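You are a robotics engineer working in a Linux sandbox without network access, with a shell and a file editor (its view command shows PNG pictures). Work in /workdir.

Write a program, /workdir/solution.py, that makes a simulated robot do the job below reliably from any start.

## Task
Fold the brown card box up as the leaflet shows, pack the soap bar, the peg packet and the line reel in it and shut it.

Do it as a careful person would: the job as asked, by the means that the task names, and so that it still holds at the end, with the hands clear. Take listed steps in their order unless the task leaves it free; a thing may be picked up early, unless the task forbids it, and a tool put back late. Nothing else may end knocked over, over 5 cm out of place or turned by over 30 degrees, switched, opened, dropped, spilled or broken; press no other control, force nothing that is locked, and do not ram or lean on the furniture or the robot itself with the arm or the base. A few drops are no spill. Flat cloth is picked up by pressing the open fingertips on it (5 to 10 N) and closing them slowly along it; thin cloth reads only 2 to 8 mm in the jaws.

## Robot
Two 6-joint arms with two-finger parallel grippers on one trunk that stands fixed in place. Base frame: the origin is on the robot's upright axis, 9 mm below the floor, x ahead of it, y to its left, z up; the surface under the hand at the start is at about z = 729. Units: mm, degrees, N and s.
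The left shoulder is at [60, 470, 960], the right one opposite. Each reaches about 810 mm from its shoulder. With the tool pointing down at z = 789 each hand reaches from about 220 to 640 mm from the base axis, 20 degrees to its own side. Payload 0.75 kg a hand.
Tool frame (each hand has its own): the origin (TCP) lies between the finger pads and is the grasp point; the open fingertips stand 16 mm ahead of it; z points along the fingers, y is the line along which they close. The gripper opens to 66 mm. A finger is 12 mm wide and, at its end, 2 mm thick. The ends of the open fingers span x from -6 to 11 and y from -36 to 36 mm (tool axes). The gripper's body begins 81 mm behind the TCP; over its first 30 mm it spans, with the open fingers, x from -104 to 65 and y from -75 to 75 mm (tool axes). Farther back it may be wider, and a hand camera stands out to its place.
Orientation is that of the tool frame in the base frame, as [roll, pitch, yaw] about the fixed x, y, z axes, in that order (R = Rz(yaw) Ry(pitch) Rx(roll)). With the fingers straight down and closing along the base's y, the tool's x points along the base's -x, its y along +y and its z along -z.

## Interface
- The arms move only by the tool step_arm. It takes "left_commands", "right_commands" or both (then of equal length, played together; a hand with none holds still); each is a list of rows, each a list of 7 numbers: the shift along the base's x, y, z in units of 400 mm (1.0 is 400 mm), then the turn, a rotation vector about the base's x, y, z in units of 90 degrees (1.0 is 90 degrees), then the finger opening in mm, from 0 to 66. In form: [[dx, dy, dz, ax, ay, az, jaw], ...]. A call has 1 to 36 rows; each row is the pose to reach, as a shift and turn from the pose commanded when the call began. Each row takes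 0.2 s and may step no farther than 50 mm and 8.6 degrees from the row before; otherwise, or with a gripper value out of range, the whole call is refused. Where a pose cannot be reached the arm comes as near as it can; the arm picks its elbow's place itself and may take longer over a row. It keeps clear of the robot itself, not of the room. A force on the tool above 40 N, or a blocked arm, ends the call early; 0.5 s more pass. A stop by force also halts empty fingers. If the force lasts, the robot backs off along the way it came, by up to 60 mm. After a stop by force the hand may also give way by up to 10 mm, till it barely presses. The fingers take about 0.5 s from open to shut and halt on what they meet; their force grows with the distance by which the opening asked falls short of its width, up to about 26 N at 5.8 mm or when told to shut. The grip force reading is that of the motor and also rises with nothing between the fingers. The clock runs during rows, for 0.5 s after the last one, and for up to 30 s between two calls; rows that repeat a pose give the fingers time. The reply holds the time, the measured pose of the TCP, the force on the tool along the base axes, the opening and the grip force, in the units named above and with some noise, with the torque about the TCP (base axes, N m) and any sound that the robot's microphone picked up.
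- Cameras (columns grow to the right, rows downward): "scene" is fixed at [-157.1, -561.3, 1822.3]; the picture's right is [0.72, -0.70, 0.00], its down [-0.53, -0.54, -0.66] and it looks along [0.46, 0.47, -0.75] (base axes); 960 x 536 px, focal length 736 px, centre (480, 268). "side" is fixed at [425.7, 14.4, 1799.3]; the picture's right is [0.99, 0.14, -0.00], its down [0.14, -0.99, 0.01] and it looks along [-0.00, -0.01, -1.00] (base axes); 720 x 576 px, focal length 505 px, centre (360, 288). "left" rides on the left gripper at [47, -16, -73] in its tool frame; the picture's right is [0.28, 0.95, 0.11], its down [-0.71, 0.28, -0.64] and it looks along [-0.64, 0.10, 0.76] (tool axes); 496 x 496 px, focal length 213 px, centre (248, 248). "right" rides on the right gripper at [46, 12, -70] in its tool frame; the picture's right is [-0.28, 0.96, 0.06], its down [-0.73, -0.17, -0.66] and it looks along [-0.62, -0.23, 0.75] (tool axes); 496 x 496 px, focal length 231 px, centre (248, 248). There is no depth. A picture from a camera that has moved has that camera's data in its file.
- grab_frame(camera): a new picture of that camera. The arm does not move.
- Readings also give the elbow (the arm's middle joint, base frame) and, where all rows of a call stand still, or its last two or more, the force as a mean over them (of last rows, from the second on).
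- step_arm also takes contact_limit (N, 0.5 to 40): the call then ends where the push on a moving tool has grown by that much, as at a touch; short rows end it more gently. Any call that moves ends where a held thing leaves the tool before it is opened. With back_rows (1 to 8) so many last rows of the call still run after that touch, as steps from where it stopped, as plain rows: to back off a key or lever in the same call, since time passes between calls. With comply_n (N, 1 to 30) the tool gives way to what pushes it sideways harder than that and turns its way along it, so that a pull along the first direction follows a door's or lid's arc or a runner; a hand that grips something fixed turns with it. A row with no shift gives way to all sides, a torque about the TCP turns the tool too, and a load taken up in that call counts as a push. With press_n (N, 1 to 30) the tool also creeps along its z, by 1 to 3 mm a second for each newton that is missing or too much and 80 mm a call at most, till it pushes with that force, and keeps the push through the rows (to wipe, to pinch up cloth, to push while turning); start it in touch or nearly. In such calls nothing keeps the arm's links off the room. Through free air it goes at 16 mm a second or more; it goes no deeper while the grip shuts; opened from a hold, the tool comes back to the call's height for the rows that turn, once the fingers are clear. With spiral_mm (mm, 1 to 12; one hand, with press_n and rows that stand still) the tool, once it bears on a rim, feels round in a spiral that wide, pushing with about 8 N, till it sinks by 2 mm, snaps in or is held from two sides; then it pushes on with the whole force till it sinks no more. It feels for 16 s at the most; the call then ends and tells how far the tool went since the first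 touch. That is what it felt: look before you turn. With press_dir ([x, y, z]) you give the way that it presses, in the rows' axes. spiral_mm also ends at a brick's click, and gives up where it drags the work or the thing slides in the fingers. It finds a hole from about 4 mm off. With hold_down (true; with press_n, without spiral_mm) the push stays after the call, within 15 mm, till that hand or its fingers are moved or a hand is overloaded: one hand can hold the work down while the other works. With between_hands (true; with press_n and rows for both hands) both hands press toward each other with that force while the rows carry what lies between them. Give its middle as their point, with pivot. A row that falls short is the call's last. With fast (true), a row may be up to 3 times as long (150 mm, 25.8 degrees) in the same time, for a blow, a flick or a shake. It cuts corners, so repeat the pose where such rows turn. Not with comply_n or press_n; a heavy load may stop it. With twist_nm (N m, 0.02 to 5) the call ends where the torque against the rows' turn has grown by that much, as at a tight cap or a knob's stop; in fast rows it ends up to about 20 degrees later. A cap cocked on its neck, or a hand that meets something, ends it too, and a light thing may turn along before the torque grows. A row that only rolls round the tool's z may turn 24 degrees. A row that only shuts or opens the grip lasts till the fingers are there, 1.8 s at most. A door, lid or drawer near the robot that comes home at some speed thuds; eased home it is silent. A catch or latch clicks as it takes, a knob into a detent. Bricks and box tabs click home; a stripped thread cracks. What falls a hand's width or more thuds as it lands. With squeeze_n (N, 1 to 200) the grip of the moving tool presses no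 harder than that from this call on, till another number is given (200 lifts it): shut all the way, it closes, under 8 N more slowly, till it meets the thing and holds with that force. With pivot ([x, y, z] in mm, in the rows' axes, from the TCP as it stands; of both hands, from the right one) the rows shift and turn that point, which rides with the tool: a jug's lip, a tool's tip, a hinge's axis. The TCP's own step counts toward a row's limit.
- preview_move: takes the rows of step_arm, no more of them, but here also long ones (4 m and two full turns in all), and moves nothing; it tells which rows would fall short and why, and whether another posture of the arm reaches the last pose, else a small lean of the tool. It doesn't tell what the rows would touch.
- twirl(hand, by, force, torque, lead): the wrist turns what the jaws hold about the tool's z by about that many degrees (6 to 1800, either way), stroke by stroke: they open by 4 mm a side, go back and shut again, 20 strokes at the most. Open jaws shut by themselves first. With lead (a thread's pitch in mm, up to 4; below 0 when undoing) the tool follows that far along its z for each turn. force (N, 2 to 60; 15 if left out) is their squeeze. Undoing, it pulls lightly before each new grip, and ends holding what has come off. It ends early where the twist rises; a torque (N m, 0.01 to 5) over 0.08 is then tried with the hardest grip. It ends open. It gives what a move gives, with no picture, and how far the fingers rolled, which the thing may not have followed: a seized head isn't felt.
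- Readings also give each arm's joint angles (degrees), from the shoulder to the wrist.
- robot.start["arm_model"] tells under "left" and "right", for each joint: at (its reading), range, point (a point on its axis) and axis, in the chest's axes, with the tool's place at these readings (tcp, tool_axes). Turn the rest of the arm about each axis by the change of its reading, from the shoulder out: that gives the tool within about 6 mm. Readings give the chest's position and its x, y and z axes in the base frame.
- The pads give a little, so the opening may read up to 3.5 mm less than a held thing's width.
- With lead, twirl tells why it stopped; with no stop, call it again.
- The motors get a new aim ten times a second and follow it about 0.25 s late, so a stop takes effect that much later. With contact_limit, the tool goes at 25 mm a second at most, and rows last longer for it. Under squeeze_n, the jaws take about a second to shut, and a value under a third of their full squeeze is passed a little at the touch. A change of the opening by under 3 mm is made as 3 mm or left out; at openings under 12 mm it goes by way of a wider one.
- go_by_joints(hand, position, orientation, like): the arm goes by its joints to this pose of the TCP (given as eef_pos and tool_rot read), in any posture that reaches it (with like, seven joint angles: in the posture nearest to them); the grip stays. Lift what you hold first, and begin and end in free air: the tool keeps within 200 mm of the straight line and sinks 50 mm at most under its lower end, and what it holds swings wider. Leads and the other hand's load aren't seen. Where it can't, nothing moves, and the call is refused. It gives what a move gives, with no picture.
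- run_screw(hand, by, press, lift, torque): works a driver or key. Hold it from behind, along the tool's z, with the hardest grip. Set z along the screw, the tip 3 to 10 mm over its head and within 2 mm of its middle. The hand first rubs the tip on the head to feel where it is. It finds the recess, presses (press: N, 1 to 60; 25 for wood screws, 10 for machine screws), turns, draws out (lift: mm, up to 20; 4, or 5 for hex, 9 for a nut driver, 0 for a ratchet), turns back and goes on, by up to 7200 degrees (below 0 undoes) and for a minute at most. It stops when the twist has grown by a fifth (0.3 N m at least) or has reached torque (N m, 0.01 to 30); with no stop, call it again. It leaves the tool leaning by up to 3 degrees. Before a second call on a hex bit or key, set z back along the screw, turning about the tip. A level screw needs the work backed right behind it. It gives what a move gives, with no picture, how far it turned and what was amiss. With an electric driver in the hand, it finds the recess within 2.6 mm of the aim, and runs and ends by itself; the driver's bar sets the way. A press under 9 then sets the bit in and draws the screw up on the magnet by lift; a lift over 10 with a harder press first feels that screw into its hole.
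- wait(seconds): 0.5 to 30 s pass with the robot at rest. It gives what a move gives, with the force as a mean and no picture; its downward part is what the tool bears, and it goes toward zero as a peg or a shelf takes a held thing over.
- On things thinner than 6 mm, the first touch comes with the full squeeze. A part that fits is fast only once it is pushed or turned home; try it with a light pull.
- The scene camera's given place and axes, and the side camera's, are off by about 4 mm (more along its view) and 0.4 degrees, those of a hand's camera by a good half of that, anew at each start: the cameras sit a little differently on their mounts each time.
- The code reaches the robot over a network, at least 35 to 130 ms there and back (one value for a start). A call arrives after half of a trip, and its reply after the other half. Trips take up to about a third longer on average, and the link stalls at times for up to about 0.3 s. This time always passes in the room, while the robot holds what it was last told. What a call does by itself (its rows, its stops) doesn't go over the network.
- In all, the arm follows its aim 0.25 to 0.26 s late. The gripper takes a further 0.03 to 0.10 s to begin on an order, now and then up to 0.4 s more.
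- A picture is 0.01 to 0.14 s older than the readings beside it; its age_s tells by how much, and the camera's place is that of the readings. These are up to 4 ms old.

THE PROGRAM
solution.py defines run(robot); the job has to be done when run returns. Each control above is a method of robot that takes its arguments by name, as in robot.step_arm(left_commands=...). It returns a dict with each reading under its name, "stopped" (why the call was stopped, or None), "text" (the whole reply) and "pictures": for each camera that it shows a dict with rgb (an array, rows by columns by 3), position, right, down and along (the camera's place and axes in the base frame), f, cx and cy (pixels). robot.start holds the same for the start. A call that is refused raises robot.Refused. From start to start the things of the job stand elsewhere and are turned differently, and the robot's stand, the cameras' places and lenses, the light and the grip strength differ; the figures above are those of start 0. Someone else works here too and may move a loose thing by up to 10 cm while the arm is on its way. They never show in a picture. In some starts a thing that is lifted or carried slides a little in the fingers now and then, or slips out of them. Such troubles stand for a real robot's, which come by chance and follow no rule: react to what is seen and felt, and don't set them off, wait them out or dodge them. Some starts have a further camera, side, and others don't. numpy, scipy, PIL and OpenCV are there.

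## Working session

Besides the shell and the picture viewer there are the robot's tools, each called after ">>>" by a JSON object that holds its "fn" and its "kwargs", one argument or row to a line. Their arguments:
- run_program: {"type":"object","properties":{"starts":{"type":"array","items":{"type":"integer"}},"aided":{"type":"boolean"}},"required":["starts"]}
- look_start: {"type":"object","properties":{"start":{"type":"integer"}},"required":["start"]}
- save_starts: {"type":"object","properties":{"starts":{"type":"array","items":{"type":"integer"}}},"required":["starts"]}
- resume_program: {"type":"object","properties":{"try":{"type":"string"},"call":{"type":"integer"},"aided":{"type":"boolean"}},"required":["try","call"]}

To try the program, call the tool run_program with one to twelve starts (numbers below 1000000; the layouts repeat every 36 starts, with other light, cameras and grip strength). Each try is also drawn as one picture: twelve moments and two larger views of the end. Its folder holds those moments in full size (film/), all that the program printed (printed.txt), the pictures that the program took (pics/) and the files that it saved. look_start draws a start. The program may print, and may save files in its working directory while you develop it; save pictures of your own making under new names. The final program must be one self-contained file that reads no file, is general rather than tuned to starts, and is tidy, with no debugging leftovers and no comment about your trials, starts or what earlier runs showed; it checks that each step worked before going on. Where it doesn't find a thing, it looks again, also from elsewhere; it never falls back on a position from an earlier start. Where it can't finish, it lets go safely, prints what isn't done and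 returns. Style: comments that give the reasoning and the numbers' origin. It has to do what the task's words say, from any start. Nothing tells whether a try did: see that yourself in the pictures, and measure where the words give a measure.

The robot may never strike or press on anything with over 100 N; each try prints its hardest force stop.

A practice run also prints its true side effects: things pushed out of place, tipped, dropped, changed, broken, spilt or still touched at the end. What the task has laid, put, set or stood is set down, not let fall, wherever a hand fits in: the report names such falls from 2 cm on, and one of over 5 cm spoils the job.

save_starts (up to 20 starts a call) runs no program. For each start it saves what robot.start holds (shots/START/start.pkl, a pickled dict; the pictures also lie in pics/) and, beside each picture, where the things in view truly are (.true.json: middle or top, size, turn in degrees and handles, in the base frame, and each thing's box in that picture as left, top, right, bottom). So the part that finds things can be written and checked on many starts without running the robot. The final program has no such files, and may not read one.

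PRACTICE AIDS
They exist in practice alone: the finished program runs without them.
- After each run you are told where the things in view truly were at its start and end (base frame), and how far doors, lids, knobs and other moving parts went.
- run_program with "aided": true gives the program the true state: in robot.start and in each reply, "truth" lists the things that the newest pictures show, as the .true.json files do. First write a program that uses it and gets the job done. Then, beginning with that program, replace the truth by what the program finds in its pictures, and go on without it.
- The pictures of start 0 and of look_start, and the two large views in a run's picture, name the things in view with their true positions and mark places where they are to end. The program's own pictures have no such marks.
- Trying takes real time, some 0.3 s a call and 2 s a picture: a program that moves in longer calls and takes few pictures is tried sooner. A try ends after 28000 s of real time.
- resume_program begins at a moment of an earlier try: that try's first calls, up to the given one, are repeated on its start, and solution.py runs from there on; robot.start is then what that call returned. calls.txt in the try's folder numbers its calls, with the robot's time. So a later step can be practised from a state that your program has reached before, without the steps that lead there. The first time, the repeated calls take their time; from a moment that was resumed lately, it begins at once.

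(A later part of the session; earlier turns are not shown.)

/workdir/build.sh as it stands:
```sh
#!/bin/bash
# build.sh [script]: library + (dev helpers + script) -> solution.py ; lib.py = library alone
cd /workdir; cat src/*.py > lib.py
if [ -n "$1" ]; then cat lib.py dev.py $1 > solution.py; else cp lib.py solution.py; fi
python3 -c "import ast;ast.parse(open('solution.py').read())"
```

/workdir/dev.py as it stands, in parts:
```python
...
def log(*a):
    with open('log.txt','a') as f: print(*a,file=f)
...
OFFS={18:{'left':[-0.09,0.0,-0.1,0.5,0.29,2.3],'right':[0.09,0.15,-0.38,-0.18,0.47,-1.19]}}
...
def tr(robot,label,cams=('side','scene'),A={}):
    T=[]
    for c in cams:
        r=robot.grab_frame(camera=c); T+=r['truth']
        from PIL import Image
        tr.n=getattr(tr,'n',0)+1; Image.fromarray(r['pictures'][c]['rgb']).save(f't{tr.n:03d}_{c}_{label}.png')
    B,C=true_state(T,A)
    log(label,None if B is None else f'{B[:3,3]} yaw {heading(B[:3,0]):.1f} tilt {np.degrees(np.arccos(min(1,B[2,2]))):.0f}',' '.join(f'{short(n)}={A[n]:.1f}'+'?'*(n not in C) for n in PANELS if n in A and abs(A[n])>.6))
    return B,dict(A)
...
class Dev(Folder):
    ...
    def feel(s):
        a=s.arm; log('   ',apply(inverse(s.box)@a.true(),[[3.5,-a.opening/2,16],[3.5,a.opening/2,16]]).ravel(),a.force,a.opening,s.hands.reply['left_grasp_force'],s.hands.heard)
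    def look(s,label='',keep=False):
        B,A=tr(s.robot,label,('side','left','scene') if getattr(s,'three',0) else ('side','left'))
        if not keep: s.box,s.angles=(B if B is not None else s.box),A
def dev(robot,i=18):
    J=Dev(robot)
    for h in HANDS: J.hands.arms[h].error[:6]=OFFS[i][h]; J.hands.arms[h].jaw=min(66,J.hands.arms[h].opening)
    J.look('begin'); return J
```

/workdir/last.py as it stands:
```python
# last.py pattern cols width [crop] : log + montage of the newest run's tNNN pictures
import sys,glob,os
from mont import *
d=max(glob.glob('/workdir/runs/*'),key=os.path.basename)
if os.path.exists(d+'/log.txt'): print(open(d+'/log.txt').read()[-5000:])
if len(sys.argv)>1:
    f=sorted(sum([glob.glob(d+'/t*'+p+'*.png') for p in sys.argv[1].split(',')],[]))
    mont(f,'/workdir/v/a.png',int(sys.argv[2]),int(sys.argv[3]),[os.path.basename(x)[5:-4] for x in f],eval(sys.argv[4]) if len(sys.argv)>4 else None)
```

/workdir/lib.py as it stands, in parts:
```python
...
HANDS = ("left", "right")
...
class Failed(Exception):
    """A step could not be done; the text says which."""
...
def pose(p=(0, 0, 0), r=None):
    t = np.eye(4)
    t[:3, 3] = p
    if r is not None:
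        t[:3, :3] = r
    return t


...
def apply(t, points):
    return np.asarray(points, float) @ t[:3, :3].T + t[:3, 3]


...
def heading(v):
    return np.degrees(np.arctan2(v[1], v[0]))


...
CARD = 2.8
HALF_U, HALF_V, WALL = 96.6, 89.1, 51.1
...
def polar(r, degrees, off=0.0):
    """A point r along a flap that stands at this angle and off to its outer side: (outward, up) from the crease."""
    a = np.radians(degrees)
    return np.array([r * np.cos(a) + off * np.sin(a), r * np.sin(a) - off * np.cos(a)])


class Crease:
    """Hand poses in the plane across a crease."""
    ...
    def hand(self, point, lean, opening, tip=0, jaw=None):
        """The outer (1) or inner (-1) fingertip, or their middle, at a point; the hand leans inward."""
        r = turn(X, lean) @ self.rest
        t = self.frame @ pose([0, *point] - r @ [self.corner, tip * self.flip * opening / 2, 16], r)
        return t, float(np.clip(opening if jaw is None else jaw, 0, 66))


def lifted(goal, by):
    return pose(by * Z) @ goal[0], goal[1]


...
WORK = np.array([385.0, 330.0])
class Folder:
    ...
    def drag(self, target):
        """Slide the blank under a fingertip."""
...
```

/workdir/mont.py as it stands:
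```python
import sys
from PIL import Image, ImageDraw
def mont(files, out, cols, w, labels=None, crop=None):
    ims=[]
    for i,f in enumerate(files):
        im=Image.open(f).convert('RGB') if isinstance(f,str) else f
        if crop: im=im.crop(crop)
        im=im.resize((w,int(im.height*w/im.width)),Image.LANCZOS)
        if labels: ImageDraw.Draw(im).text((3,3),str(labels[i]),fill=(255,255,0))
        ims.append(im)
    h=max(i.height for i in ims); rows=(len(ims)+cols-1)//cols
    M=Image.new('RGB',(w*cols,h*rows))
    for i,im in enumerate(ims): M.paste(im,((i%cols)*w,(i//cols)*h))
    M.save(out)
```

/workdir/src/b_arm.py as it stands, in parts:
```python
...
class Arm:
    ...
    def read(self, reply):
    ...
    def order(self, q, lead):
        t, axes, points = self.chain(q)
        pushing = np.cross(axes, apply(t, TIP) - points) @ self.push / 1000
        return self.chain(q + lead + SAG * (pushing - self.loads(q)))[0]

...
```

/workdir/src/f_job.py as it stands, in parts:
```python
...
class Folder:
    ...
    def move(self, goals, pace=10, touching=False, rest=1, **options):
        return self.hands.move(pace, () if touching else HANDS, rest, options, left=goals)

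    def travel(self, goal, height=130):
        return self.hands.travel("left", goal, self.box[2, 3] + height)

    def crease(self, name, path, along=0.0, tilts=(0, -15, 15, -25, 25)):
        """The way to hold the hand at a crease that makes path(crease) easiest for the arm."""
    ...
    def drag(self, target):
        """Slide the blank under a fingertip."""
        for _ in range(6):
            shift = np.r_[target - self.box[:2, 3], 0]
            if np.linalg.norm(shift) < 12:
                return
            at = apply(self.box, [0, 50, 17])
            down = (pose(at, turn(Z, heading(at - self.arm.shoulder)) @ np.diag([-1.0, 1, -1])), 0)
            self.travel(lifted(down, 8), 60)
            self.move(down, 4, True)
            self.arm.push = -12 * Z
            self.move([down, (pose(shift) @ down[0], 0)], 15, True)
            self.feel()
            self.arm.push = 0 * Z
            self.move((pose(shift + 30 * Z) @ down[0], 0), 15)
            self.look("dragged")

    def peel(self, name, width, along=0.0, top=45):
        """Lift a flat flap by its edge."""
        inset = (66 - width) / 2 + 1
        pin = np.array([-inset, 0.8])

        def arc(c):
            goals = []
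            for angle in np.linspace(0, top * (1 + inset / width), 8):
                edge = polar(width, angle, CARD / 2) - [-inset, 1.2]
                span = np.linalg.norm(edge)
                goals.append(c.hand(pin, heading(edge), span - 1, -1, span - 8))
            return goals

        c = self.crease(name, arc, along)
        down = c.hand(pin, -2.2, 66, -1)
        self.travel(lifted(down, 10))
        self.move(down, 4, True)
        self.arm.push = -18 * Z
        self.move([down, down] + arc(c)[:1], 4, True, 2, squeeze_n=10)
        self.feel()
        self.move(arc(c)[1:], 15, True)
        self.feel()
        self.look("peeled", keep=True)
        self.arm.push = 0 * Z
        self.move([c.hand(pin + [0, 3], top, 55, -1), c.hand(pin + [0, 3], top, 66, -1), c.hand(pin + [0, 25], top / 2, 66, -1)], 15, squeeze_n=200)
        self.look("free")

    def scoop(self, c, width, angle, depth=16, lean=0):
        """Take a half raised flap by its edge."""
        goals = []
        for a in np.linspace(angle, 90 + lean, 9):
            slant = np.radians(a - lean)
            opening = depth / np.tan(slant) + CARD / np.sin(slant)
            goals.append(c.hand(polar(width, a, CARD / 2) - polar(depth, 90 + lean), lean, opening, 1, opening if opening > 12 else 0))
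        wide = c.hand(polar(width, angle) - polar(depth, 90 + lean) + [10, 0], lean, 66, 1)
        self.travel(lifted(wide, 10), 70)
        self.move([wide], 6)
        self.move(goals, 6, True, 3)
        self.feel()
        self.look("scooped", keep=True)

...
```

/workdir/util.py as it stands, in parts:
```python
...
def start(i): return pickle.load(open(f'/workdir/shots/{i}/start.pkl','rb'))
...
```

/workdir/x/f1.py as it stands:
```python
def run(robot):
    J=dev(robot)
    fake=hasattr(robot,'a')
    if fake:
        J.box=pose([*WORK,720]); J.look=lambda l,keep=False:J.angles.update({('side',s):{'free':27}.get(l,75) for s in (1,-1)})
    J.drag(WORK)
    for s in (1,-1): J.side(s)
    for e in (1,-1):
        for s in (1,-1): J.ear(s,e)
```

>>> {"fn": "run_program", "kwargs": {
  "starts": [18],
  "aided": true
}}

```text
start 18: the program ran to its end; ended at 152 s after 42 calls; force stops 0; side effects: none; picture: runs/021_start18/film.png
truly, at the start (base frame, mm): brown card box middle [392.0, 46.0, 720.0], turned -4.0 degrees; soap bar middle [319.0, -212.0, 734.0], turned 91.0 degrees; brown card box inside top [392.0, 48.0, 721.0], turned -4.0 degrees; peg packet middle [422.0, -238.0, 734.0], turned -42.0 degrees; line reel middle [489.0, -291.0, 734.0], turned 123.0 degrees; small white tray middle [406.0, -248.0, 725.0], turned -103.0 degrees; brown card box inner wall middle [381.0, -126.0, 720.0], turned to -0.0 degrees (shut 90.0, open 0.0); brown card box left side middle [270.0, 54.0, 720.0], turned to 0.0 degrees (shut 90.0, open 0.0); brown card box wall top middle [382.0, -97.0, 720.0], turned to -0.0 degrees (shut 90.0, open 0.0); brown card box back wall middle [399.0, 161.0, 720.0], turned to -0.0 degrees (shut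 90.0, open 0.0); brown card box left back ear middle [278.0, 168.0, 720.0], turned to 0.0 degrees (shut 90.0, open 0.0); brown card box front wall middle [384.0, -69.0, 720.0], turned to -0.0 degrees (shut 90.0, open 0.0); brown card box left front ear middle [263.0, -61.0, 720.0], turned to -0.0 degrees (shut 90.0, open 0.0); brown card box right side middle [514.0, 38.0, 720.0], turned to 0.0 degrees (shut 90.0, open 0.0); brown card box right front ear middle [506.0, -77.0, 720.0], turned to -0.0 degrees (shut 90.0, open 0.0); brown card box right back ear middle [521.0, 152.0, 720.0], turned to 0.0 degrees (shut 90.0, open 0.0)
truly, at the end (base frame, mm): brown card box middle [392.0, 46.0, 720.0], turned -4.0 degrees; soap bar middle [319.0, -212.0, 734.0], turned 91.0 degrees; brown card box inside top [392.0, 48.0, 721.0], turned -4.0 degrees; peg packet middle [422.0, -238.0, 734.0], turned -42.0 degrees; line reel middle [489.0, -291.0, 734.0], turned 123.0 degrees; brown card box left lid wing middle [295.0, 280.0, 720.0], turned to -0.0 degrees (shut 90.0, open 0.0); brown card box left back ear middle [277.0, 168.0, 720.0], turned to 0.0 degrees (shut 90.0, open 0.0); brown card box lid middle [406.0, 270.0, 720.0], turned to -0.0 degrees (shut 90.0, open 0.0); brown card box back wall middle [399.0, 160.0, 720.0], turned to 0.0 degrees (shut 90.0, open 0.0); brown card box lid flap middle [413.0, 374.0, 720.0], turned to 0.1 degrees (shut 90.0, open 0.0); brown card box left side middle [270.0, 54.0, 720.0], turned to 0.0 degrees (shut 90.0, open 0.0); brown card box right lid wing middle [518.0, 266.0, 720.0], turned to 1.1 degrees (shut 90.0, open 0.0); brown card box right back ear middle [521.0, 152.0, 720.0], turned to 0.0 degrees (shut 90.0, open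 0.0); small white tray middle [406.0, -248.0, 725.0], turned -103.0 degrees; brown card box right side middle [514.0, 38.0, 720.0], turned to 0.0 degrees (shut 90.0, open 0.0); brown card box inner wall middle [380.0, -126.0, 720.0], turned to 0.0 degrees (shut 90.0, open 0.0)
truly, parts that move: brown card box inner wall turns from 90 (shut) to 0 (open) degrees: -0 at the start, -0 to -0 on the way, 0 at the end; brown card box left side turns from 90 (shut) to 0 (open) degrees: 0 at the start, 0 to 0 on the way, 0 at the end; brown card box wall top turns from 90 (shut) to 0 (open) degrees: -0 at the start, -0 to -0 on the way, 0 at the end; brown card box back wall turns from 90 (shut) to 0 (open) degrees: -0 at the start, -0.1 to -0 on the way, 0 at the end; brown card box left back ear turns from 90 (shut) to 0 (open) degrees: 0 at the start, 0 to 0 on the way, 0 at the end; brown card box front wall turns from 90 (shut) to 0 (open) degrees: -0 at the start, -0 to -0 on the way, 0 at the end; brown card box left front ear turns from 90 (shut) to 0 (open) degrees: -0 at the start, -0 to -0 on the way, 0 at the end; brown card box right side turns from 90 (shut) to 0 (open) degrees: 0 at the start, 0 to 0 on the way, 0 at the end
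```

```bash
cd /workdir && python3 last.py
```

```text
begin [391.9  46.  720. ] yaw -3.8 tilt 0 
  # crease ('side', 1) 3.6 (15, 1)
    [ 90.3   4.3   2.7 145.6   4.7   0.6] [ 8.6 -2.5  6.9] 55.4 4.2 
    [ 90.3   5.2   3.7 125.7   5.4  36.6] [ 2.9  0.7 18.3] 48.3 0.1 
  # crease ('side', 1) 3.2 (15, 1)
    [96.2  4.2 33.8 96.2  4.2 33.8] [10.3 -4.4 -5.2] 0.0 23.7 
  # crease ('side', -1) 3.2 (-15, -1)
    [-141.7    4.2    0.2  -89.4    4.9    2.7] [-5.8  5.4 18.1] 52.4 0.1 
    [-122.7    3.7   35.9  -88.     3.8    3.8] [-8.2  3.6 17.3] 47.3 0.1 
  # crease ('side', -1) 2.7 (0, -1)
    [-96.8   0.   33.4 -96.8   0.   33.4] [-6.1  2.9  2.5] 0.0 26.3 
  # ('ear', 1, 1) -1 80 1.6666666666666667
  # ('ear', -1, 1) -1 100 8.333333333333334
  # ('ear', 1, -1) 1 80 1.6666666666666667
  # ('ear', -1, -1) 1 90 5.0
```

```bash
cd /workdir && sed -i "s/fake=hasattr(robot,'a')/fake=type(robot).__name__=='Fake'/" x/f1.py && ./build.sh x/f1.py
```

```text
(no output)
```

>>> {"fn": "run_program", "kwargs": {
  "starts": [18],
  "aided": true
}}

```text
start 18: the program crashed; ended at 53 s after 37 calls; force stops 1, the hardest at 44 N; side effects: gift box is still touched; picture: runs/022_start18/film.png
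truly, at the start (base frame, mm): brown card box middle [392.0, 46.0, 720.0], turned -4.0 degrees; soap bar middle [319.0, -212.0, 734.0], turned 91.0 degrees; brown card box inside top [392.0, 48.0, 721.0], turned -4.0 degrees; peg packet middle [422.0, -238.0, 734.0], turned -42.0 degrees; line reel middle [489.0, -291.0, 734.0], turned 123.0 degrees; small white tray middle [406.0, -248.0, 725.0], turned -103.0 degrees; brown card box inner wall middle [381.0, -126.0, 720.0], turned to -0.0 degrees (shut 90.0, open 0.0); brown card box left side middle [270.0, 54.0, 720.0], turned to 0.0 degrees (shut 90.0, open 0.0); brown card box wall top middle [382.0, -97.0, 720.0], turned to -0.0 degrees (shut 90.0, open 0.0); brown card box back wall middle [399.0, 161.0, 720.0], turned to -0.0 degrees (shut 90.0, open 0.0); brown card box left back ear middle [278.0, 168.0, 720.0], turned to 0.0 degrees (shut 90.0, open 0.0); brown card box front wall middle [384.0, -69.0, 720.0], turned to -0.0 degrees (shut 90.0, open 0.0); brown card box left front ear middle [263.0, -61.0, 720.0], turned to -0.0 degrees (shut 90.0, open 0.0); brown card box right side middle [514.0, 38.0, 720.0], turned to 0.0 degrees (shut 90.0, open 0.0); brown card box right front ear middle [506.0, -77.0, 720.0], turned to -0.0 degrees (shut 90.0, open 0.0); brown card box right back ear middle [521.0, 152.0, 720.0], turned to 0.0 degrees (shut 90.0, open 0.0)
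truly, at the end (base frame, mm): brown card box middle [391.0, 324.0, 720.0], turned -8.0 degrees; soap bar middle [319.0, -212.0, 734.0], turned 91.0 degrees; brown card box inside top [391.0, 325.0, 721.0], turned -8.0 degrees; peg packet middle [422.0, -238.0, 734.0], turned -42.0 degrees; line reel middle [489.0, -291.0, 734.0], turned 123.0 degrees; brown card box right side middle [512.0, 308.0, 720.0], turned to 0.0 degrees (shut 90.0, open 0.0); brown card box right front ear middle [496.0, 194.0, 720.0], turned to 0.0 degrees (shut 90.0, open 0.0); brown card box right back ear middle [526.0, 421.0, 720.0], turned to 0.1 degrees (shut 90.0, open 0.0); brown card box front wall middle [375.0, 210.0, 720.0], turned to 0.0 degrees (shut 90.0, open 0.0); brown card box back wall middle [406.0, 437.0, 720.0], turned to 0.0 degrees (shut 90.0, open 0.0); brown card box wall top middle [372.0, 181.0, 720.0], turned to 0.0 degrees (shut 90.0, open 0.0); brown card box inner wall middle [368.0, 153.0, 720.0], turned to 0.0 degrees (shut 90.0, open 0.0); brown card box right lid wing middle [531.0, 535.0, 720.0], turned to 0.1 degrees (shut 90.0, open 0.0); brown card box left side middle [269.0, 340.0, 720.0], turned to 0.0 degrees (shut 90.0, open 0.0); small white tray middle [406.0, -248.0, 725.0], turned -103.0 degrees; brown card box lid middle [420.0, 546.0, 720.0], turned to -0.0 degrees (shut 90.0, open 0.0)
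truly, parts that move: brown card box inner wall turns from 90 (shut) to 0 (open) degrees: -0 at the start, -0 to -0 on the way, 0 at the end; brown card box left side turns from 90 (shut) to 0 (open) degrees: 0 at the start, 0 to 0 on the way, 0 at the end; brown card box wall top turns from 90 (shut) to 0 (open) degrees: -0 at the start, -0 to -0 on the way, 0 at the end; brown card box back wall turns from 90 (shut) to 0 (open) degrees: -0 at the start, -0 to -0 on the way, 0 at the end; brown card box left back ear turns from 90 (shut) to 0 (open) degrees: 0 at the start, 0 to 0 on the way, 0 at the end; brown card box front wall turns from 90 (shut) to 0 (open) degrees: -0 at the start, -0 to 0.1 on the way, 0 at the end; brown card box left front ear turns from 90 (shut) to 0 (open) degrees: -0 at the start, -0 to -0 on the way, 0 at the end; brown card box right side turns from 90 (shut) to 0 (open) degrees: 0 at the start, 0 to 0.4 on the way, 0 at the end
solution.py:667: RuntimeWarning: divide by zero encountered in scalar divide
  opening = depth / np.tan(slant) + CARD / np.sin(slant)
solution.py:579: RuntimeWarning: invalid value encountered in matmul
  t = self.frame @ pose([0, *point] - r @ [self.corner, tip * self.flip * opening / 2, 16], r)
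MOVE 53.2 stopped in row 4 (left hand): the force on the tool passed its limit at 44 N (the readings are from after the stop); the commanded pose is now the measured one []
Traceback (most recent call last):
  File "solution.py", line 766, in run
    for s in (1,-1): J.side(s)
                     ~~~~~~^^^
  File "solution.py", line 681, in side
    self.scoop(c, WALL, self.angles[name])
    ~~~~~~~~~~^^^^^^^^^^^^^^^^^^^^^^^^^^^^
  File "solution.py", line 672, in scoop
    self.move(goals, 6, True, 3)
    ~~~~~~~~~^^^^^^^^^^^^^^^^^^^
  File "solution.py", line 600, in move
    return self.hands.move(pace, () if touching else HANDS, rest, options, left=goals)
           ~~~~~~~~~~~~~~~^^^^^^^^^^^^^^^^^^^^^^^^^^^^^^^^^^^^^^^^^^^^^^^^^^^^^^^^^^^^
  File "solution.py", line 223, in move
    return self.play(routes, free, rest, options)
           ~~~~~~~~~^^^^^^^^^^^^^^^^^^^^^^^^^^^^^
  File "solution.py", line 266, in play
    parts = int(max(max(np.linalg.norm(s) / 49, np.degrees(np.linalg.norm(w)) / 8.4) for s, w in gaps)) + 1
            ~~~^^^^^^^^^^^^^^^^^^^^^^^^^^^^^^^^^^^^^^^^^^^^^^^^^^^^^^^^^^^^^^^^^^^^^^^^^^^^^^^^^^^^^^^^
ValueError: cannot convert float NaN to integer
```

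```bash
cd /workdir && python3 last.py
```

```text
begin [391.9  46.  720. ] yaw -3.8 tilt 0 
    [-26.6 331.7   1.7 -26.6 331.7   1.7] [ 7.1 -5.6  1.1] 0.0 23.0 
dragged [389.7 228.  720. ] yaw -6.3 tilt 0 
    [-17.7 150.2   1.8 -17.7 150.2   1.8] [ 6.9 -5.7  1.8] 0.0 22.6 
dragged [389.3 288.  720. ] yaw -6.7 tilt 0 
    [-11.   88.8   1.8 -11.   88.8   1.8] [ 6.8 -5.3  1.2] 0.0 22.8 
dragged [387.5 315.  720. ] yaw -6.8 tilt 0 
    [-5.1 62.4  1.8 -5.1 62.4  1.8] [ 5.6 -4.2  0.5] 0.0 23.1 
dragged [386.9 324.7 720. ] yaw -7.0 tilt 0 
  # crease ('side', 1) 5.3 (25, 1)
    [ 92.2   3.7   3.8 148.6   3.5   1.5] [ 8.8 -3.2  5.9] 56.4 5.7 
    [ 92.    3.8   4.7 126.1   3.4  36.5] [ 5.8 -1.5 14.3] 46.6 0.0 
peeled [387. 324. 720.] yaw -7.1 tilt 0 
free [385.7 324.6 720. ] yaw -7.2 tilt 0 
  # crease ('side', 1) 4.7 (15, 1)
```

```bash
cd /workdir && python3 - <<'EOF'
s=open('/workdir/src/f_job.py').read()
s=s.replace("span - 1, -1, span - 8)","span - 1, -1, span - 5.5)")
s=s.replace("c.hand(pin, -2.2, 66, -1)","c.hand(pin, -1.7, 66, -1)")
s=s.replace("self.move([down, down] + arc(c)[:1], 4, True, 2, squeeze_n=10)","self.move([down, down, c.hand(pin, -1.8, inset + width - 1, -1, inset + width - 5.5)], 4, True, 2)")
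s=s.replace(", 15, squeeze_n=200)",", 15)")
s=s.replace("            at = apply(self.box, [0, 50, 17])","            shift /= 0.66\n            at = apply(self.box, [0, 0, 17])").replace("< 12:\n                return","< 12:\n                return")
s=s.replace("        goals = []\n        for a in np.linspace(angle, 90","        if angle < 12:\n            raise Failed('not raised')\n        goals = []\n        for a in np.linspace(angle, 90")
open('/workdir/src/f_job.py','w').write(s)
EOF
./build.sh x/f1.py; grep -n . runs/022_start18/calls.txt | sed -n 22,30p
```

```text
22:22 29.0 s step_arm
23:23 30.4 s step_arm
24:24 31.6 s step_arm
25:25 31.6 s grab_frame
26:26 31.9 s grab_frame
27:27 37.8 s step_arm
28:28 39.2 s step_arm
29:29 41.0 s step_arm
30:30 44.7 s step_arm
```

>>> {"fn": "resume_program", "kwargs": {
  "try": "022_start18",
  "call": 26,
  "aided": true
}}

```text
start 18: the program crashed; ended at 48 s after 11 calls; force stops 0; side effects: none; picture: runs/023_start18/film.png
truly, at the start (base frame, mm): brown card box middle [392.0, 46.0, 720.0], turned -4.0 degrees; soap bar middle [319.0, -212.0, 734.0], turned 91.0 degrees; brown card box inside top [392.0, 48.0, 721.0], turned -4.0 degrees; peg packet middle [422.0, -238.0, 734.0], turned -42.0 degrees; line reel middle [489.0, -291.0, 734.0], turned 123.0 degrees; small white tray middle [406.0, -248.0, 725.0], turned -103.0 degrees; brown card box inner wall middle [381.0, -126.0, 720.0], turned to -0.0 degrees (shut 90.0, open 0.0); brown card box left side middle [270.0, 54.0, 720.0], turned to 0.0 degrees (shut 90.0, open 0.0); brown card box wall top middle [382.0, -97.0, 720.0], turned to -0.0 degrees (shut 90.0, open 0.0); brown card box back wall middle [399.0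, 161.0, 720.0], turned to -0.0 degrees (shut 90.0, open 0.0); brown card box left back ear middle [278.0, 168.0, 720.0], turned to 0.0 degrees (shut 90.0, open 0.0); brown card box front wall middle [384.0, -69.0, 720.0], turned to -0.0 degrees (shut 90.0, open 0.0); brown card box left front ear middle [263.0, -61.0, 720.0], turned to -0.0 degrees (shut 90.0, open 0.0); brown card box right side middle [514.0, 38.0, 720.0], turned to 0.0 degrees (shut 90.0, open 0.0); brown card box right front ear middle [506.0, -77.0, 720.0], turned to -0.0 degrees (shut 90.0, open 0.0); brown card box right back ear middle [521.0, 152.0, 720.0], turned to 0.0 degrees (shut 90.0, open 0.0)
truly, at the end (base frame, mm): brown card box middle [386.0, 324.0, 720.0], turned -7.0 degrees; soap bar middle [319.0, -212.0, 734.0], turned 91.0 degrees; brown card box inside top [386.0, 326.0, 721.0], turned -7.0 degrees; peg packet middle [422.0, -238.0, 734.0], turned -42.0 degrees; line reel middle [489.0, -291.0, 734.0], turned 123.0 degrees; brown card box right side middle [507.0, 310.0, 720.0], turned to 0.3 degrees (shut 90.0, open 0.0); brown card box right front ear middle [493.0, 195.0, 720.0], turned to 0.0 degrees (shut 90.0, open 0.0); brown card box right back ear middle [521.0, 423.0, 720.0], turned to 0.0 degrees (shut 90.0, open 0.0); brown card box front wall middle [372.0, 210.0, 720.0], turned to 0.0 degrees (shut 90.0, open 0.0); brown card box back wall middle [400.0, 438.0, 720.0], turned to 0.0 degrees (shut 90.0, open 0.0); brown card box wall top middle [369.0, 182.0, 720.0], turned to -0.0 degrees (shut 90.0, open 0.0); brown card box inner wall middle [365.0, 154.0, 720.0], turned to -0.0 degrees (shut 90.0, open 0.0); brown card box right lid wing middle [525.0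, 537.0, 720.0], turned to 0.1 degrees (shut 90.0, open 0.0); brown card box left side middle [265.0, 339.0, 720.0], turned to 0.0 degrees (shut 90.0, open 0.0); small white tray middle [406.0, -248.0, 725.0], turned -103.0 degrees; brown card box lid middle [413.0, 547.0, 720.0], turned to -0.0 degrees (shut 90.0, open 0.0)
truly, parts that move: brown card box inner wall turns from 90 (shut) to 0 (open) degrees: -0 at the start, -0 to -0 on the way, -0 at the end; brown card box left side turns from 90 (shut) to 0 (open) degrees: 0 at the start, 0 to 0 on the way, 0 at the end; brown card box wall top turns from 90 (shut) to 0 (open) degrees: -0 at the start, -0 to -0 on the way, -0 at the end; brown card box back wall turns from 90 (shut) to 0 (open) degrees: -0 at the start, -0 to -0 on the way, 0 at the end; brown card box left back ear turns from 90 (shut) to 0 (open) degrees: 0 at the start, 0 to 0 on the way, 0 at the end; brown card box front wall turns from 90 (shut) to 0 (open) degrees: -0 at the start, -0 to 0.1 on the way, 0 at the end; brown card box left front ear turns from 90 (shut) to 0 (open) degrees: -0 at the start, -0 to -0 on the way, 0 at the end; brown card box right side turns from 90 (shut) to 0 (open) degrees: 0 at the start, 0 to 0.3 on the way, 0.3 at the end
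Traceback (most recent call last):
  File "solution.py", line 769, in run
    for s in (1,-1): J.side(s)
                     ~~~~~~^^^
  File "solution.py", line 684, in side
    self.scoop(c, WALL, self.angles[name])
    ~~~~~~~~~~^^^^^^^^^^^^^^^^^^^^^^^^^^^^
  File "solution.py", line 666, in scoop
    raise Failed('not raised')
<run_path>.Failed: not raised
```

```bash
cd /workdir && python3 last.py
```

```text
begin [386.9 324.7 720. ] yaw -7.0 tilt 0 
  # crease ('side', 1) 5.3 (25, 1)
    [ 92.9   4.2   3.9 148.    3.9   2. ] [12.1 -4.5  4.1] 55.1 3.7 
    [ 89.6   4.5   4.4 125.    4.5  37.2] [ 6.1 -0.9 13.3] 48.3 0.0 
peeled [386.7 324.2 720. ] yaw -6.9 tilt 0 
free [386.  324.3 720. ] yaw -6.9 tilt 0 
  # crease ('side', 1) 4.5 (15, 1)
```

```bash
cd /workdir && python3 - <<'EOF'
s=open('/workdir/src/b_arm.py').read()
s=s.replace("SAG * (pushing - self","SAG * (1.45 * pushing - self")
open('/workdir/src/b_arm.py','w').write(s)
s=open('/workdir/src/f_job.py').read()
s=s.replace('''        self.move([down, down, c.hand(pin, -1.8, inset + width - 1, -1, inset + width - 5.5)], 4, True, 2)
        self.feel()
''','''        self.feel()
        self.move([down, down], 4, True)
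        self.feel()
        self.look("down", keep=True)
        self.move([c.hand(pin, -1.8, inset + width - 1, -1, inset + width - 5.5)], 4, True, 2)
        self.feel()
        self.look("pinched", keep=True)
''')
open('/workdir/src/f_job.py','w').write(s)
EOF
./build.sh x/f1.py
```

```text
(no output)
```

>>> {"fn": "resume_program", "kwargs": {
  "try": "022_start18",
  "call": 26,
  "aided": true
}}

```text
start 18: the program crashed; ended at 50 s after 16 calls; force stops 0; side effects: none; picture: runs/024_start18/film.png
truly, at the start (base frame, mm): brown card box middle [392.0, 46.0, 720.0], turned -4.0 degrees; soap bar middle [319.0, -212.0, 734.0], turned 91.0 degrees; brown card box inside top [392.0, 48.0, 721.0], turned -4.0 degrees; peg packet middle [422.0, -238.0, 734.0], turned -42.0 degrees; line reel middle [489.0, -291.0, 734.0], turned 123.0 degrees; small white tray middle [406.0, -248.0, 725.0], turned -103.0 degrees; brown card box inner wall middle [381.0, -126.0, 720.0], turned to -0.0 degrees (shut 90.0, open 0.0); brown card box left side middle [270.0, 54.0, 720.0], turned to 0.0 degrees (shut 90.0, open 0.0); brown card box wall top middle [382.0, -97.0, 720.0], turned to -0.0 degrees (shut 90.0, open 0.0); brown card box back wall middle [399.0, 161.0, 720.0], turned to -0.0 degrees (shut 90.0, open 0.0); brown card box left back ear middle [278.0, 168.0, 720.0], turned to 0.0 degrees (shut 90.0, open 0.0); brown card box front wall middle [384.0, -69.0, 720.0], turned to -0.0 degrees (shut 90.0, open 0.0); brown card box left front ear middle [263.0, -61.0, 720.0], turned to -0.0 degrees (shut 90.0, open 0.0); brown card box right side middle [514.0, 38.0, 720.0], turned to 0.0 degrees (shut 90.0, open 0.0); brown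 card box right front ear middle [506.0, -77.0, 720.0], turned to -0.0 degrees (shut 90.0, open 0.0); brown card box right back ear middle [521.0, 152.0, 720.0], turned to 0.0 degrees (shut 90.0, open 0.0)
truly, at the end (base frame, mm): brown card box middle [386.0, 324.0, 720.0], turned -7.0 degrees; soap bar middle [319.0, -212.0, 734.0], turned 91.0 degrees; brown card box inside top [386.0, 326.0, 721.0], turned -7.0 degrees; peg packet middle [422.0, -238.0, 734.0], turned -42.0 degrees; line reel middle [489.0, -291.0, 734.0], turned 123.0 degrees; brown card box right side middle [507.0, 309.0, 720.0], turned to 0.0 degrees (shut 90.0, open 0.0); brown card box right front ear middle [493.0, 195.0, 720.0], turned to 0.0 degrees (shut 90.0, open 0.0); brown card box right back ear middle [521.0, 423.0, 720.0], turned to 0.0 degrees (shut 90.0, open 0.0); brown card box front wall middle [372.0, 210.0, 720.0], turned to 0.1 degrees (shut 90.0, open 0.0); brown card box back wall middle [400.0, 438.0, 720.0], turned to 0.0 degrees (shut 90.0, open 0.0); brown card box wall top middle [369.0, 182.0, 720.0], turned to 0.0 degrees (shut 90.0, open 0.0); brown card box inner wall middle [365.0, 153.0, 720.0], turned to 0.0 degrees (shut 90.0, open 0.0); brown card box right lid wing middle [525.0, 537.0, 720.0], turned to 0.1 degrees (shut 90.0, open 0.0); brown card box left side middle [265.0, 339.0, 720.0], turned to 0.0 degrees (shut 90.0, open 0.0); small white tray middle [406.0, -248.0, 725.0], turned -103.0 degrees; brown card box lid middle [413.0, 547.0, 720.0], turned to -0.0 degrees (shut 90.0, open 0.0)
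truly, parts that move: brown card box inner wall turns from 90 (shut) to 0 (open) degrees: -0 at the start, -0 to -0 on the way, 0 at the end; brown card box left side turns from 90 (shut) to 0 (open) degrees: 0 at the start, 0 to 0 on the way, 0 at the end; brown card box wall top turns from 90 (shut) to 0 (open) degrees: -0 at the start, -0 to -0 on the way, 0 at the end; brown card box back wall turns from 90 (shut) to 0 (open) degrees: -0 at the start, -0 to -0 on the way, 0 at the end; brown card box left back ear turns from 90 (shut) to 0 (open) degrees: 0 at the start, 0 to 0 on the way, 0 at the end; brown card box front wall turns from 90 (shut) to 0 (open) degrees: -0 at the start, -0 to 0.1 on the way, 0.1 at the end; brown card box left front ear turns from 90 (shut) to 0 (open) degrees: -0 at the start, -0 to -0 on the way, 0 at the end; brown card box right side turns from 90 (shut) to 0 (open) degrees: 0 at the start, 0 to 0.5 on the way, 0 at the end
Traceback (most recent call last):
  File "solution.py", line 774, in run
    for s in (1,-1): J.side(s)
                     ~~~~~~^^^
  File "solution.py", line 689, in side
    self.scoop(c, WALL, self.angles[name])
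    ~~~~~~~~~~^^^^^^^^^^^^^^^^^^^^^^^^^^^^
  File "solution.py", line 671, in scoop
    raise Failed('not raised')
<run_path>.Failed: not raised
```

```bash
cd /workdir && python3 last.py left_down,left_pinched 2 800 "(100,100,400,300)"
```

```text
begin [386.9 324.7 720. ] yaw -7.0 tilt 0 
  # crease ('side', 1) 5.3 (25, 1)
    [ 87.6   4.3   4.1 153.6   4.    1.8] [-10.1   5.7   5.8] 66.0 0.0 
    [ 87.8   4.5   3.6 153.7   4.    1.3] [-7.7  4.6 22.5] 66.0 0.1 
down [387.  324.5 720. ] yaw -6.9 tilt 0 
    [ 92.2   4.1   3.6 148.3   3.6   2. ] [13.5 -4.9  7.8] 56.1 7.5 
pinched [388.5 324.  719.9] yaw -6.9 tilt 0 
    [ 89.    4.3   4.4 127.3   4.2  39.7] [ 2.3  1.3 22. ] 52.0 0.1 
peeled [386.3 324.  720. ] yaw -6.9 tilt 0 
free [386.  324.1 720. ] yaw -7.0 tilt 0 
  # crease ('side', 1) 4.5 (15, 1)
```

View /workdir/v/a.png

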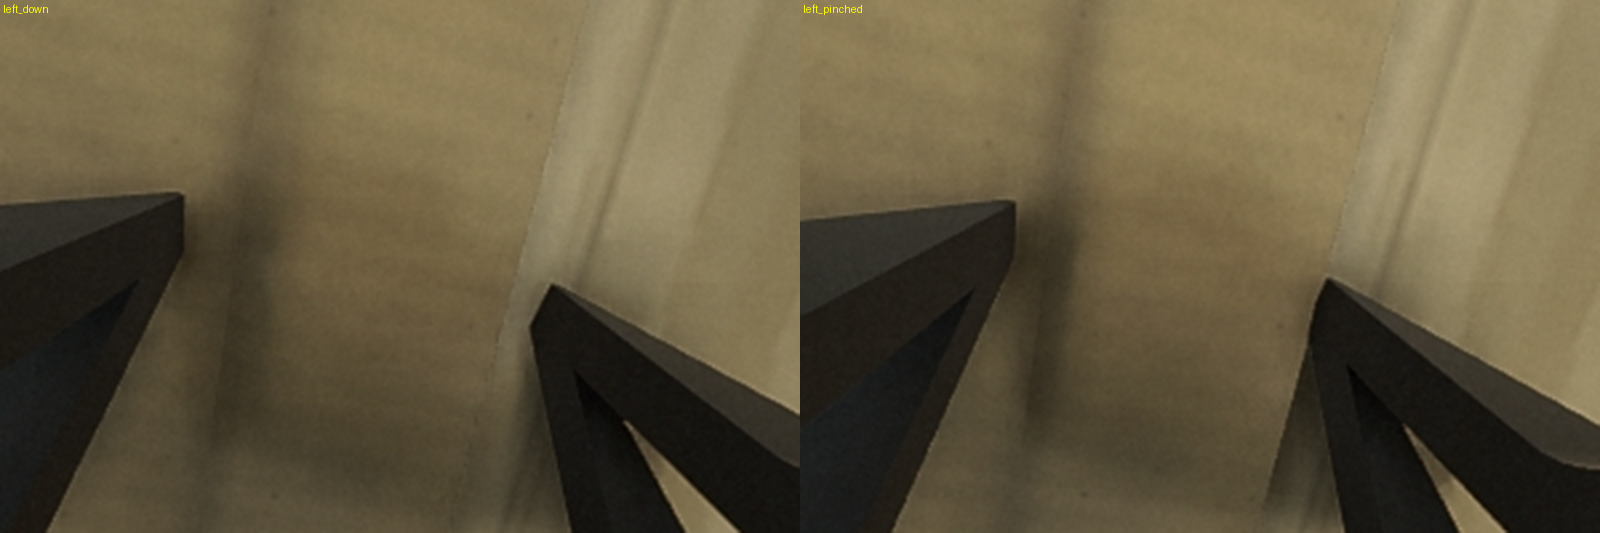

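```bash
cd /workdir && python3 - <<'EOF'
s=open('/workdir/src/f_job.py').read()
a=s.index("    def peel("); b=s.index("    def scoop(")
s=s[:a]+'''    def peel(self, name, width, along=0.0, top=45):
        """Lift a flat flap by its edge."""
        inset = 14
        wide = inset + width
        pin = np.array([-inset - 2, 0.8])

        def arc(c):
            goals = []
            for angle in top * (1 + inset / width) * np.array([0, 0.03, 0.08, 0.16, 0.3, 0.44, 0.58, 0.72, 0.86, 1]):
                edge = polar(width, angle, CARD / 2) - [-inset, 1.2]
                span = np.linalg.norm(edge)
                goals.append(c.hand(pin, heading(edge), span - 1.5, -1, span - 6))
            return goals

        c = self.crease(name, arc, along)
        down = c.hand([width + 5, -1.9], -4, wide, 1)
        self.travel(lifted(down, 10))
        self.move(down, 4, True)
        self.feel()
        self.move(c.hand([width - 3, -1.9], -4, wide, 1), 3, True)
        self.feel()
        self.move(c.hand(pin, -2.3, wide, -1), 4, True, 0)
        self.arm.push = -18 * Z
        self.move(c.hand(pin, -2.3, wide, -1), 4, True)
        self.feel()
        self.look("down", keep=True)
        self.move(arc(c)[:1], 4, True, 2)
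        self.feel()
        self.look("pinched", keep=True)
        self.move(arc(c)[1:], 15, True)
        self.feel()
        self.look("peeled", keep=True)
        self.arm.push = 0 * Z
        self.move([c.hand(pin + [0, 3], top, 55, -1), c.hand(pin + [0, 3], top, 66, -1), c.hand(pin + [0, 25], top / 2, 66, -1)], 15)
        self.look("free")

'''+s[b:]
open('/workdir/src/f_job.py','w').write(s)
EOF
./build.sh x/f1.py
```

```text
(no output)
```

>>> {"fn": "resume_program", "kwargs": {
  "try": "022_start18",
  "call": 26,
  "aided": true
}}

```text
start 18: the program crashed; ended at 52 s after 18 calls; force stops 0; side effects: none; picture: runs/025_start18/film.png
truly, at the start (base frame, mm): brown card box middle [392.0, 46.0, 720.0], turned -4.0 degrees; soap bar middle [319.0, -212.0, 734.0], turned 91.0 degrees; brown card box inside top [392.0, 48.0, 721.0], turned -4.0 degrees; peg packet middle [422.0, -238.0, 734.0], turned -42.0 degrees; line reel middle [489.0, -291.0, 734.0], turned 123.0 degrees; small white tray middle [406.0, -248.0, 725.0], turned -103.0 degrees; brown card box inner wall middle [381.0, -126.0, 720.0], turned to -0.0 degrees (shut 90.0, open 0.0); brown card box left side middle [270.0, 54.0, 720.0], turned to 0.0 degrees (shut 90.0, open 0.0); brown card box wall top middle [382.0, -97.0, 720.0], turned to -0.0 degrees (shut 90.0, open 0.0); brown card box back wall middle [399.0, 161.0, 720.0], turned to -0.0 degrees (shut 90.0, open 0.0); brown card box left back ear middle [278.0, 168.0, 720.0], turned to 0.0 degrees (shut 90.0, open 0.0); brown card box front wall middle [384.0, -69.0, 720.0], turned to -0.0 degrees (shut 90.0, open 0.0); brown card box left front ear middle [263.0, -61.0, 720.0], turned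 to -0.0 degrees (shut 90.0, open 0.0); brown card box right side middle [514.0, 38.0, 720.0], turned to 0.0 degrees (shut 90.0, open 0.0); brown card box right front ear middle [506.0, -77.0, 720.0], turned to -0.0 degrees (shut 90.0, open 0.0); brown card box right back ear middle [521.0, 152.0, 720.0], turned to 0.0 degrees (shut 90.0, open 0.0)
truly, at the end (base frame, mm): brown card box middle [384.0, 325.0, 720.0], turned -7.0 degrees; soap bar middle [319.0, -212.0, 734.0], turned 91.0 degrees; brown card box inside top [384.0, 327.0, 721.0], turned -7.0 degrees; peg packet middle [422.0, -238.0, 734.0], turned -42.0 degrees; line reel middle [489.0, -291.0, 734.0], turned 123.0 degrees; brown card box right side middle [505.0, 310.0, 720.0], turned to 0.1 degrees (shut 90.0, open 0.0); brown card box right front ear middle [490.0, 196.0, 720.0], turned to 0.0 degrees (shut 90.0, open 0.0); brown card box right back ear middle [519.0, 423.0, 720.0], turned to 0.0 degrees (shut 90.0, open 0.0); brown card box front wall middle [369.0, 211.0, 720.0], turned to 0.0 degrees (shut 90.0, open 0.0); brown card box back wall middle [398.0, 439.0, 720.0], turned to -0.0 degrees (shut 90.0, open 0.0); brown card box wall top middle [366.0, 183.0, 720.0], turned to -0.0 degrees (shut 90.0, open 0.0); brown card box inner wall middle [362.0, 155.0, 720.0], turned to -0.0 degrees (shut 90.0, open 0.0); brown card box right lid wing middle [523.0, 537.0, 720.0], turned to 0.1 degrees (shut 90.0, open 0.0); brown card box left side middle [262.0, 341.0, 720.0], turned to 0.0 degrees (shut 90.0, open 0.0); small white tray middle [406.0, -248.0, 725.0], turned -103.0 degrees; brown card box lid middle [412.0, 548.0, 720.0], turned to 0.0 degrees (shut 90.0, open 0.0)
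truly, parts that move: brown card box inner wall turns from 90 (shut) to 0 (open) degrees: -0 at the start, -0 to -0 on the way, -0 at the end; brown card box left side turns from 90 (shut) to 0 (open) degrees: 0 at the start, 0 to 0 on the way, 0 at the end; brown card box wall top turns from 90 (shut) to 0 (open) degrees: -0 at the start, -0 to -0 on the way, -0 at the end; brown card box back wall turns from 90 (shut) to 0 (open) degrees: -0 at the start, -0 to -0 on the way, -0 at the end; brown card box left back ear turns from 90 (shut) to 0 (open) degrees: 0 at the start, 0 to 0 on the way, 0 at the end; brown card box front wall turns from 90 (shut) to 0 (open) degrees: -0 at the start, -0 to -0 on the way, 0 at the end; brown card box left front ear turns from 90 (shut) to 0 (open) degrees: -0 at the start, -0 to -0 on the way, 0 at the end; brown card box right side turns from 90 (shut) to 0 (open) degrees: 0 at the start, 0 to 0.4 on the way, 0.1 at the end
Traceback (most recent call last):
  File "solution.py", line 778, in run
    for s in (1,-1): J.side(s)
                     ~~~~~~^^^
  File "solution.py", line 693, in side
    self.scoop(c, WALL, self.angles[name])
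    ~~~~~~~~~~^^^^^^^^^^^^^^^^^^^^^^^^^^^^
  File "solution.py", line 675, in scoop
    raise Failed('not raised')
<run_path>.Failed: not raised
```

```bash
cd /workdir && python3 last.py left_down,left_pinched 2 800 "(100,100,400,300)"
```

```text
begin [386.9 324.7 720. ] yaw -7.0 tilt 0 
  # crease ('side', 1) 5.3 (25, 1)
    [ 90.2   3.4   9.6 155.3   3.2   5.6] [-2.2  1.2  3.6] 65.3 0.0 
    [ 81.7   4.4   8.5 146.8   4.5   3.9] [11.9 -5.1 -5.6] 65.3 0.1 
    [ 81.2   3.1   3.7 146.4   3.2   1.2] [ 9.6 -3.9  6.5] 65.3 0.4 
down [386.  324.8 720. ] yaw -7.1 tilt 0 
    [ 83.8   3.    3.7 144.3   3.    1.6] [12.5 -6.3  5.2] 60.5 4.2 
pinched [384.6 325.1 719.9] yaw -7.2 tilt 0 
    [ 81.5   3.8   4.3 119.6   3.9  39.6] [ 1.1 -0.4 18.3] 52.0 0.0 
peeled [383.7 325.2 720. ] yaw -7.2 tilt 0 
free [383.6 325.3 720. ] yaw -7.2 tilt 0 
  # crease ('side', 1) 4.8 (15, 1)
```

```bash
cd /workdir && python3 - <<'EOF'
s=open('/workdir/dev.py').read()
a=s.index("def dev(")
s=s[:a]+'''class Tap:
    """robot wrapper: saves the program's state before each call, keyed by the last motion's time, for resume_program"""
    def __init__(s,robot): s.r=robot; s.start=robot.start; s.Refused=robot.Refused; s.J=None; s.last=None; s.n=0
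    def save(s):
        if s.J is None or s.last is None or type(s.r).__name__=='Fake': return
        st=({h:dict(a.__dict__) for h,a in s.J.hands.arms.items()},{k:v for k,v in s.J.__dict__.items() if k not in ('robot','hands','arm','eyes') and not callable(v)},s.n,
            {k:v for k,v in s.J.eyes.__dict__.items() if k not in ('robot','hands')} if hasattr(s.J,'eyes') else {})
        pickle.dump(st,open(key(s.last),'wb'))
    def __getattr__(s,n):
        def f(**k):
            s.n+=1; r=getattr(s.r,n)(**k)
            if 'left_eef_pos' in r: s.last=r
            return r
        return f
def key(r): return '/workdir/state/'+'_'.join(f'{a:.0f}' for a in [r['t'],*np.array(r['left_eef_pos'])/5])+'.pkl'
def dev(robot,i=18,cls=None):
    import glob
    robot=Tap(robot); J=(cls or Dev)(robot); robot.J=J
    if i in OFFS:
        for h in HANDS: J.hands.arms[h].error[:6]=OFFS[i][h]
    if robot.start['t']>1:
        me=np.array([robot.start['t'],*np.array(robot.start['left_eef_pos'])/5])
        f=min(glob.glob('/workdir/state/*'),key=lambda f:abs(np.array(f[15:-4].split('_'),float)-me)@[.2,1,1,1])
        arms,job,robot.n,eyes=pickle.load(open(f,'rb')); log('resumed',f[15:-4],me)
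        for h in HANDS: J.hands.arms[h].__dict__.update(arms[h])
        J.__dict__.update(job)
        if eyes: J.eyes.__dict__.update(eyes)
    play=J.hands.play
    def play2(*a,**k): r=play(*a,**k); robot.save(); return r
    J.hands.play=play2
    J.fake=type(robot.r).__name__=='Fake'
    return J
'''
s=s.replace("    log(label,None if B","    log(getattr(robot,'n','')-len(cams),label,None if B")
open('/workdir/dev.py','w').write(s)
EOF
mkdir -p state; cat > x/e6.py <<'EOF'
def run(robot):
    J=dev(robot); J.look('begin')
    if J.fake: J.box=pose([*WORK,720]); J.look=lambda l,keep=False:0
    J.drag(WORK-[0,40])
    def test(name,width,tilt,flip,push,along=0):
        log('==',name,tilt,flip,push)
        c=Crease(J.box,J.angles,name,along,tilt,flip); inset=14; wide=inset+width; pin=np.array([-inset-2,.8])
        down=c.hand([width+5,-1.9],-4,wide,1)
        J.travel(lifted(down,10),70); J.arm.push=-3*Z
        J.move([down,down,c.hand([width-3,-1.9],-4,wide,1)],4,True); J.feel()
        J.move(c.hand(pin,-2.3,wide,-1),4,True,0); J.arm.push=-push*Z
        J.move(c.hand(pin,-2.3,wide,-1),4,True); J.feel()
        J.move(c.hand(pin,-2.3,wide-1.5,-1,wide-7),4,True,2); J.feel()
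        J.move([c.hand(pin,a,wide-2,-1,wide-7) for a in (-1,2,6,10)],15,True); J.feel(); J.look('peeled',keep=True)
        J.arm.push=0*Z; J.move([c.hand(pin+[0,3],10,66,-1),c.hand(pin+[0,25],10,66,-1)]); J.look('free')
    test(('side',1),WALL,0,1,18)
    test(('side',-1),WALL,-20,-1,18)
    test(('wing',1),43,20,1,18,15)
    test(('wing',-1),43,20,-1,18,15)
EOF
./build.sh x/e6.py; python3 fake.py 18
```

```text
18 ok 52 88
```

>>> {"fn": "run_program", "kwargs": {
  "starts": [18],
  "aided": true
}}

```text
start 18: the program ran to its end; ended at 71 s after 58 calls; force stops 0; side effects: none; picture: runs/026_start18/film.png
truly, at the start (base frame, mm): brown card box middle [392.0, 46.0, 720.0], turned -4.0 degrees; soap bar middle [319.0, -212.0, 734.0], turned 91.0 degrees; brown card box inside top [392.0, 48.0, 721.0], turned -4.0 degrees; peg packet middle [422.0, -238.0, 734.0], turned -42.0 degrees; line reel middle [489.0, -291.0, 734.0], turned 123.0 degrees; small white tray middle [406.0, -248.0, 725.0], turned -103.0 degrees; brown card box inner wall middle [381.0, -126.0, 720.0], turned to -0.0 degrees (shut 90.0, open 0.0); brown card box left side middle [270.0, 54.0, 720.0], turned to 0.0 degrees (shut 90.0, open 0.0); brown card box wall top middle [382.0, -97.0, 720.0], turned to -0.0 degrees (shut 90.0, open 0.0); brown card box back wall middle [399.0, 161.0, 720.0], turned to -0.0 degrees (shut 90.0, open 0.0); brown card box left back ear middle [278.0, 168.0, 720.0], turned to 0.0 degrees (shut 90.0, open 0.0); brown card box front wall middle [384.0, -69.0, 720.0], turned to -0.0 degrees (shut 90.0, open 0.0); brown card box left front ear middle [263.0, -61.0, 720.0], turned to -0.0 degrees (shut 90.0, open 0.0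); brown card box right side middle [514.0, 38.0, 720.0], turned to 0.0 degrees (shut 90.0, open 0.0); brown card box right front ear middle [506.0, -77.0, 720.0], turned to -0.0 degrees (shut 90.0, open 0.0); brown card box right back ear middle [521.0, 152.0, 720.0], turned to 0.0 degrees (shut 90.0, open 0.0)
truly, at the end (base frame, mm): brown card box middle [381.0, 287.0, 720.0], turned -10.0 degrees; soap bar middle [319.0, -212.0, 734.0], turned 91.0 degrees; brown card box inside top [381.0, 288.0, 721.0], turned -10.0 degrees; peg packet middle [422.0, -238.0, 734.0], turned -42.0 degrees; line reel middle [489.0, -291.0, 734.0], turned 123.0 degrees; brown card box left lid wing middle [311.0, 530.0, 720.0], turned to 0.1 degrees (shut 90.0, open 0.0); brown card box lid middle [420.0, 507.0, 720.0], turned to 0.0 degrees (shut 90.0, open 0.0); brown card box left back ear middle [281.0, 420.0, 720.0], turned to 0.0 degrees (shut 90.0, open 0.0); brown card box lid flap middle [439.0, 611.0, 720.0], turned to 0.1 degrees (shut 90.0, open 0.0); brown card box back wall middle [401.0, 400.0, 720.0], turned to -0.0 degrees (shut 90.0, open 0.0); brown card box right lid wing middle [531.0, 491.0, 720.0], turned to 0.2 degrees (shut 90.0, open 0.0); brown card box left side middle [261.0, 308.0, 720.0], turned to 0.0 degrees (shut 90.0, open 0.0); small white tray middle [406.0, -248.0, 725.0], turned -103.0 degrees; brown card box right back ear middle [521.0, 378.0, 720.0], turned to 0.0 degrees (shut 90.0, open 0.0); brown card box right side middle [501.0, 265.0, 720.0], turned to 0.6 degrees (shut 90.0, open 0.0); brown card box left front ear middle [241.0, 195.0, 720.0], turned to 0.0 degrees (shut 90.0, open 0.0)
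truly, parts that move: brown card box inner wall turns from 90 (shut) to 0 (open) degrees: -0 at the start, -0 to -0 on the way, -0 at the end; brown card box left side turns from 90 (shut) to 0 (open) degrees: 0 at the start, 0 to 0 on the way, 0 at the end; brown card box wall top turns from 90 (shut) to 0 (open) degrees: -0 at the start, -0 to -0 on the way, -0 at the end; brown card box back wall turns from 90 (shut) to 0 (open) degrees: -0 at the start, -0.1 to -0 on the way, -0 at the end; brown card box left back ear turns from 90 (shut) to 0 (open) degrees: 0 at the start, 0 to 0 on the way, 0 at the end; brown card box front wall turns from 90 (shut) to 0 (open) degrees: -0 at the start, -0 to -0 on the way, 0 at the end; brown card box left front ear turns from 90 (shut) to 0 (open) degrees: -0 at the start, -0 to -0 on the way, 0 at the end; brown card box right side turns from 90 (shut) to 0 (open) degrees: 0 at the start, 0 to 0.6 on the way, 0.6 at the end
MOVE 35.6 None ["left hand out of reach, approached as far as the arm can: row 10 (row 10: the arm would meet the robot's body; short by 10.0 mm and 0.0 degrees)"]
MOVE 36.4 None ["left hand out of reach, approached as far as the arm can: row 1 (row 1: the arm would meet the robot's body; short by 4.0 mm and 0.0 degrees)"]
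MOVE 38.0 None ["left hand out of reach, approached as far as the arm can: row 1 (row 1: the arm would meet the robot's body; short by 6.0 mm and 0.0 degrees)"]
```

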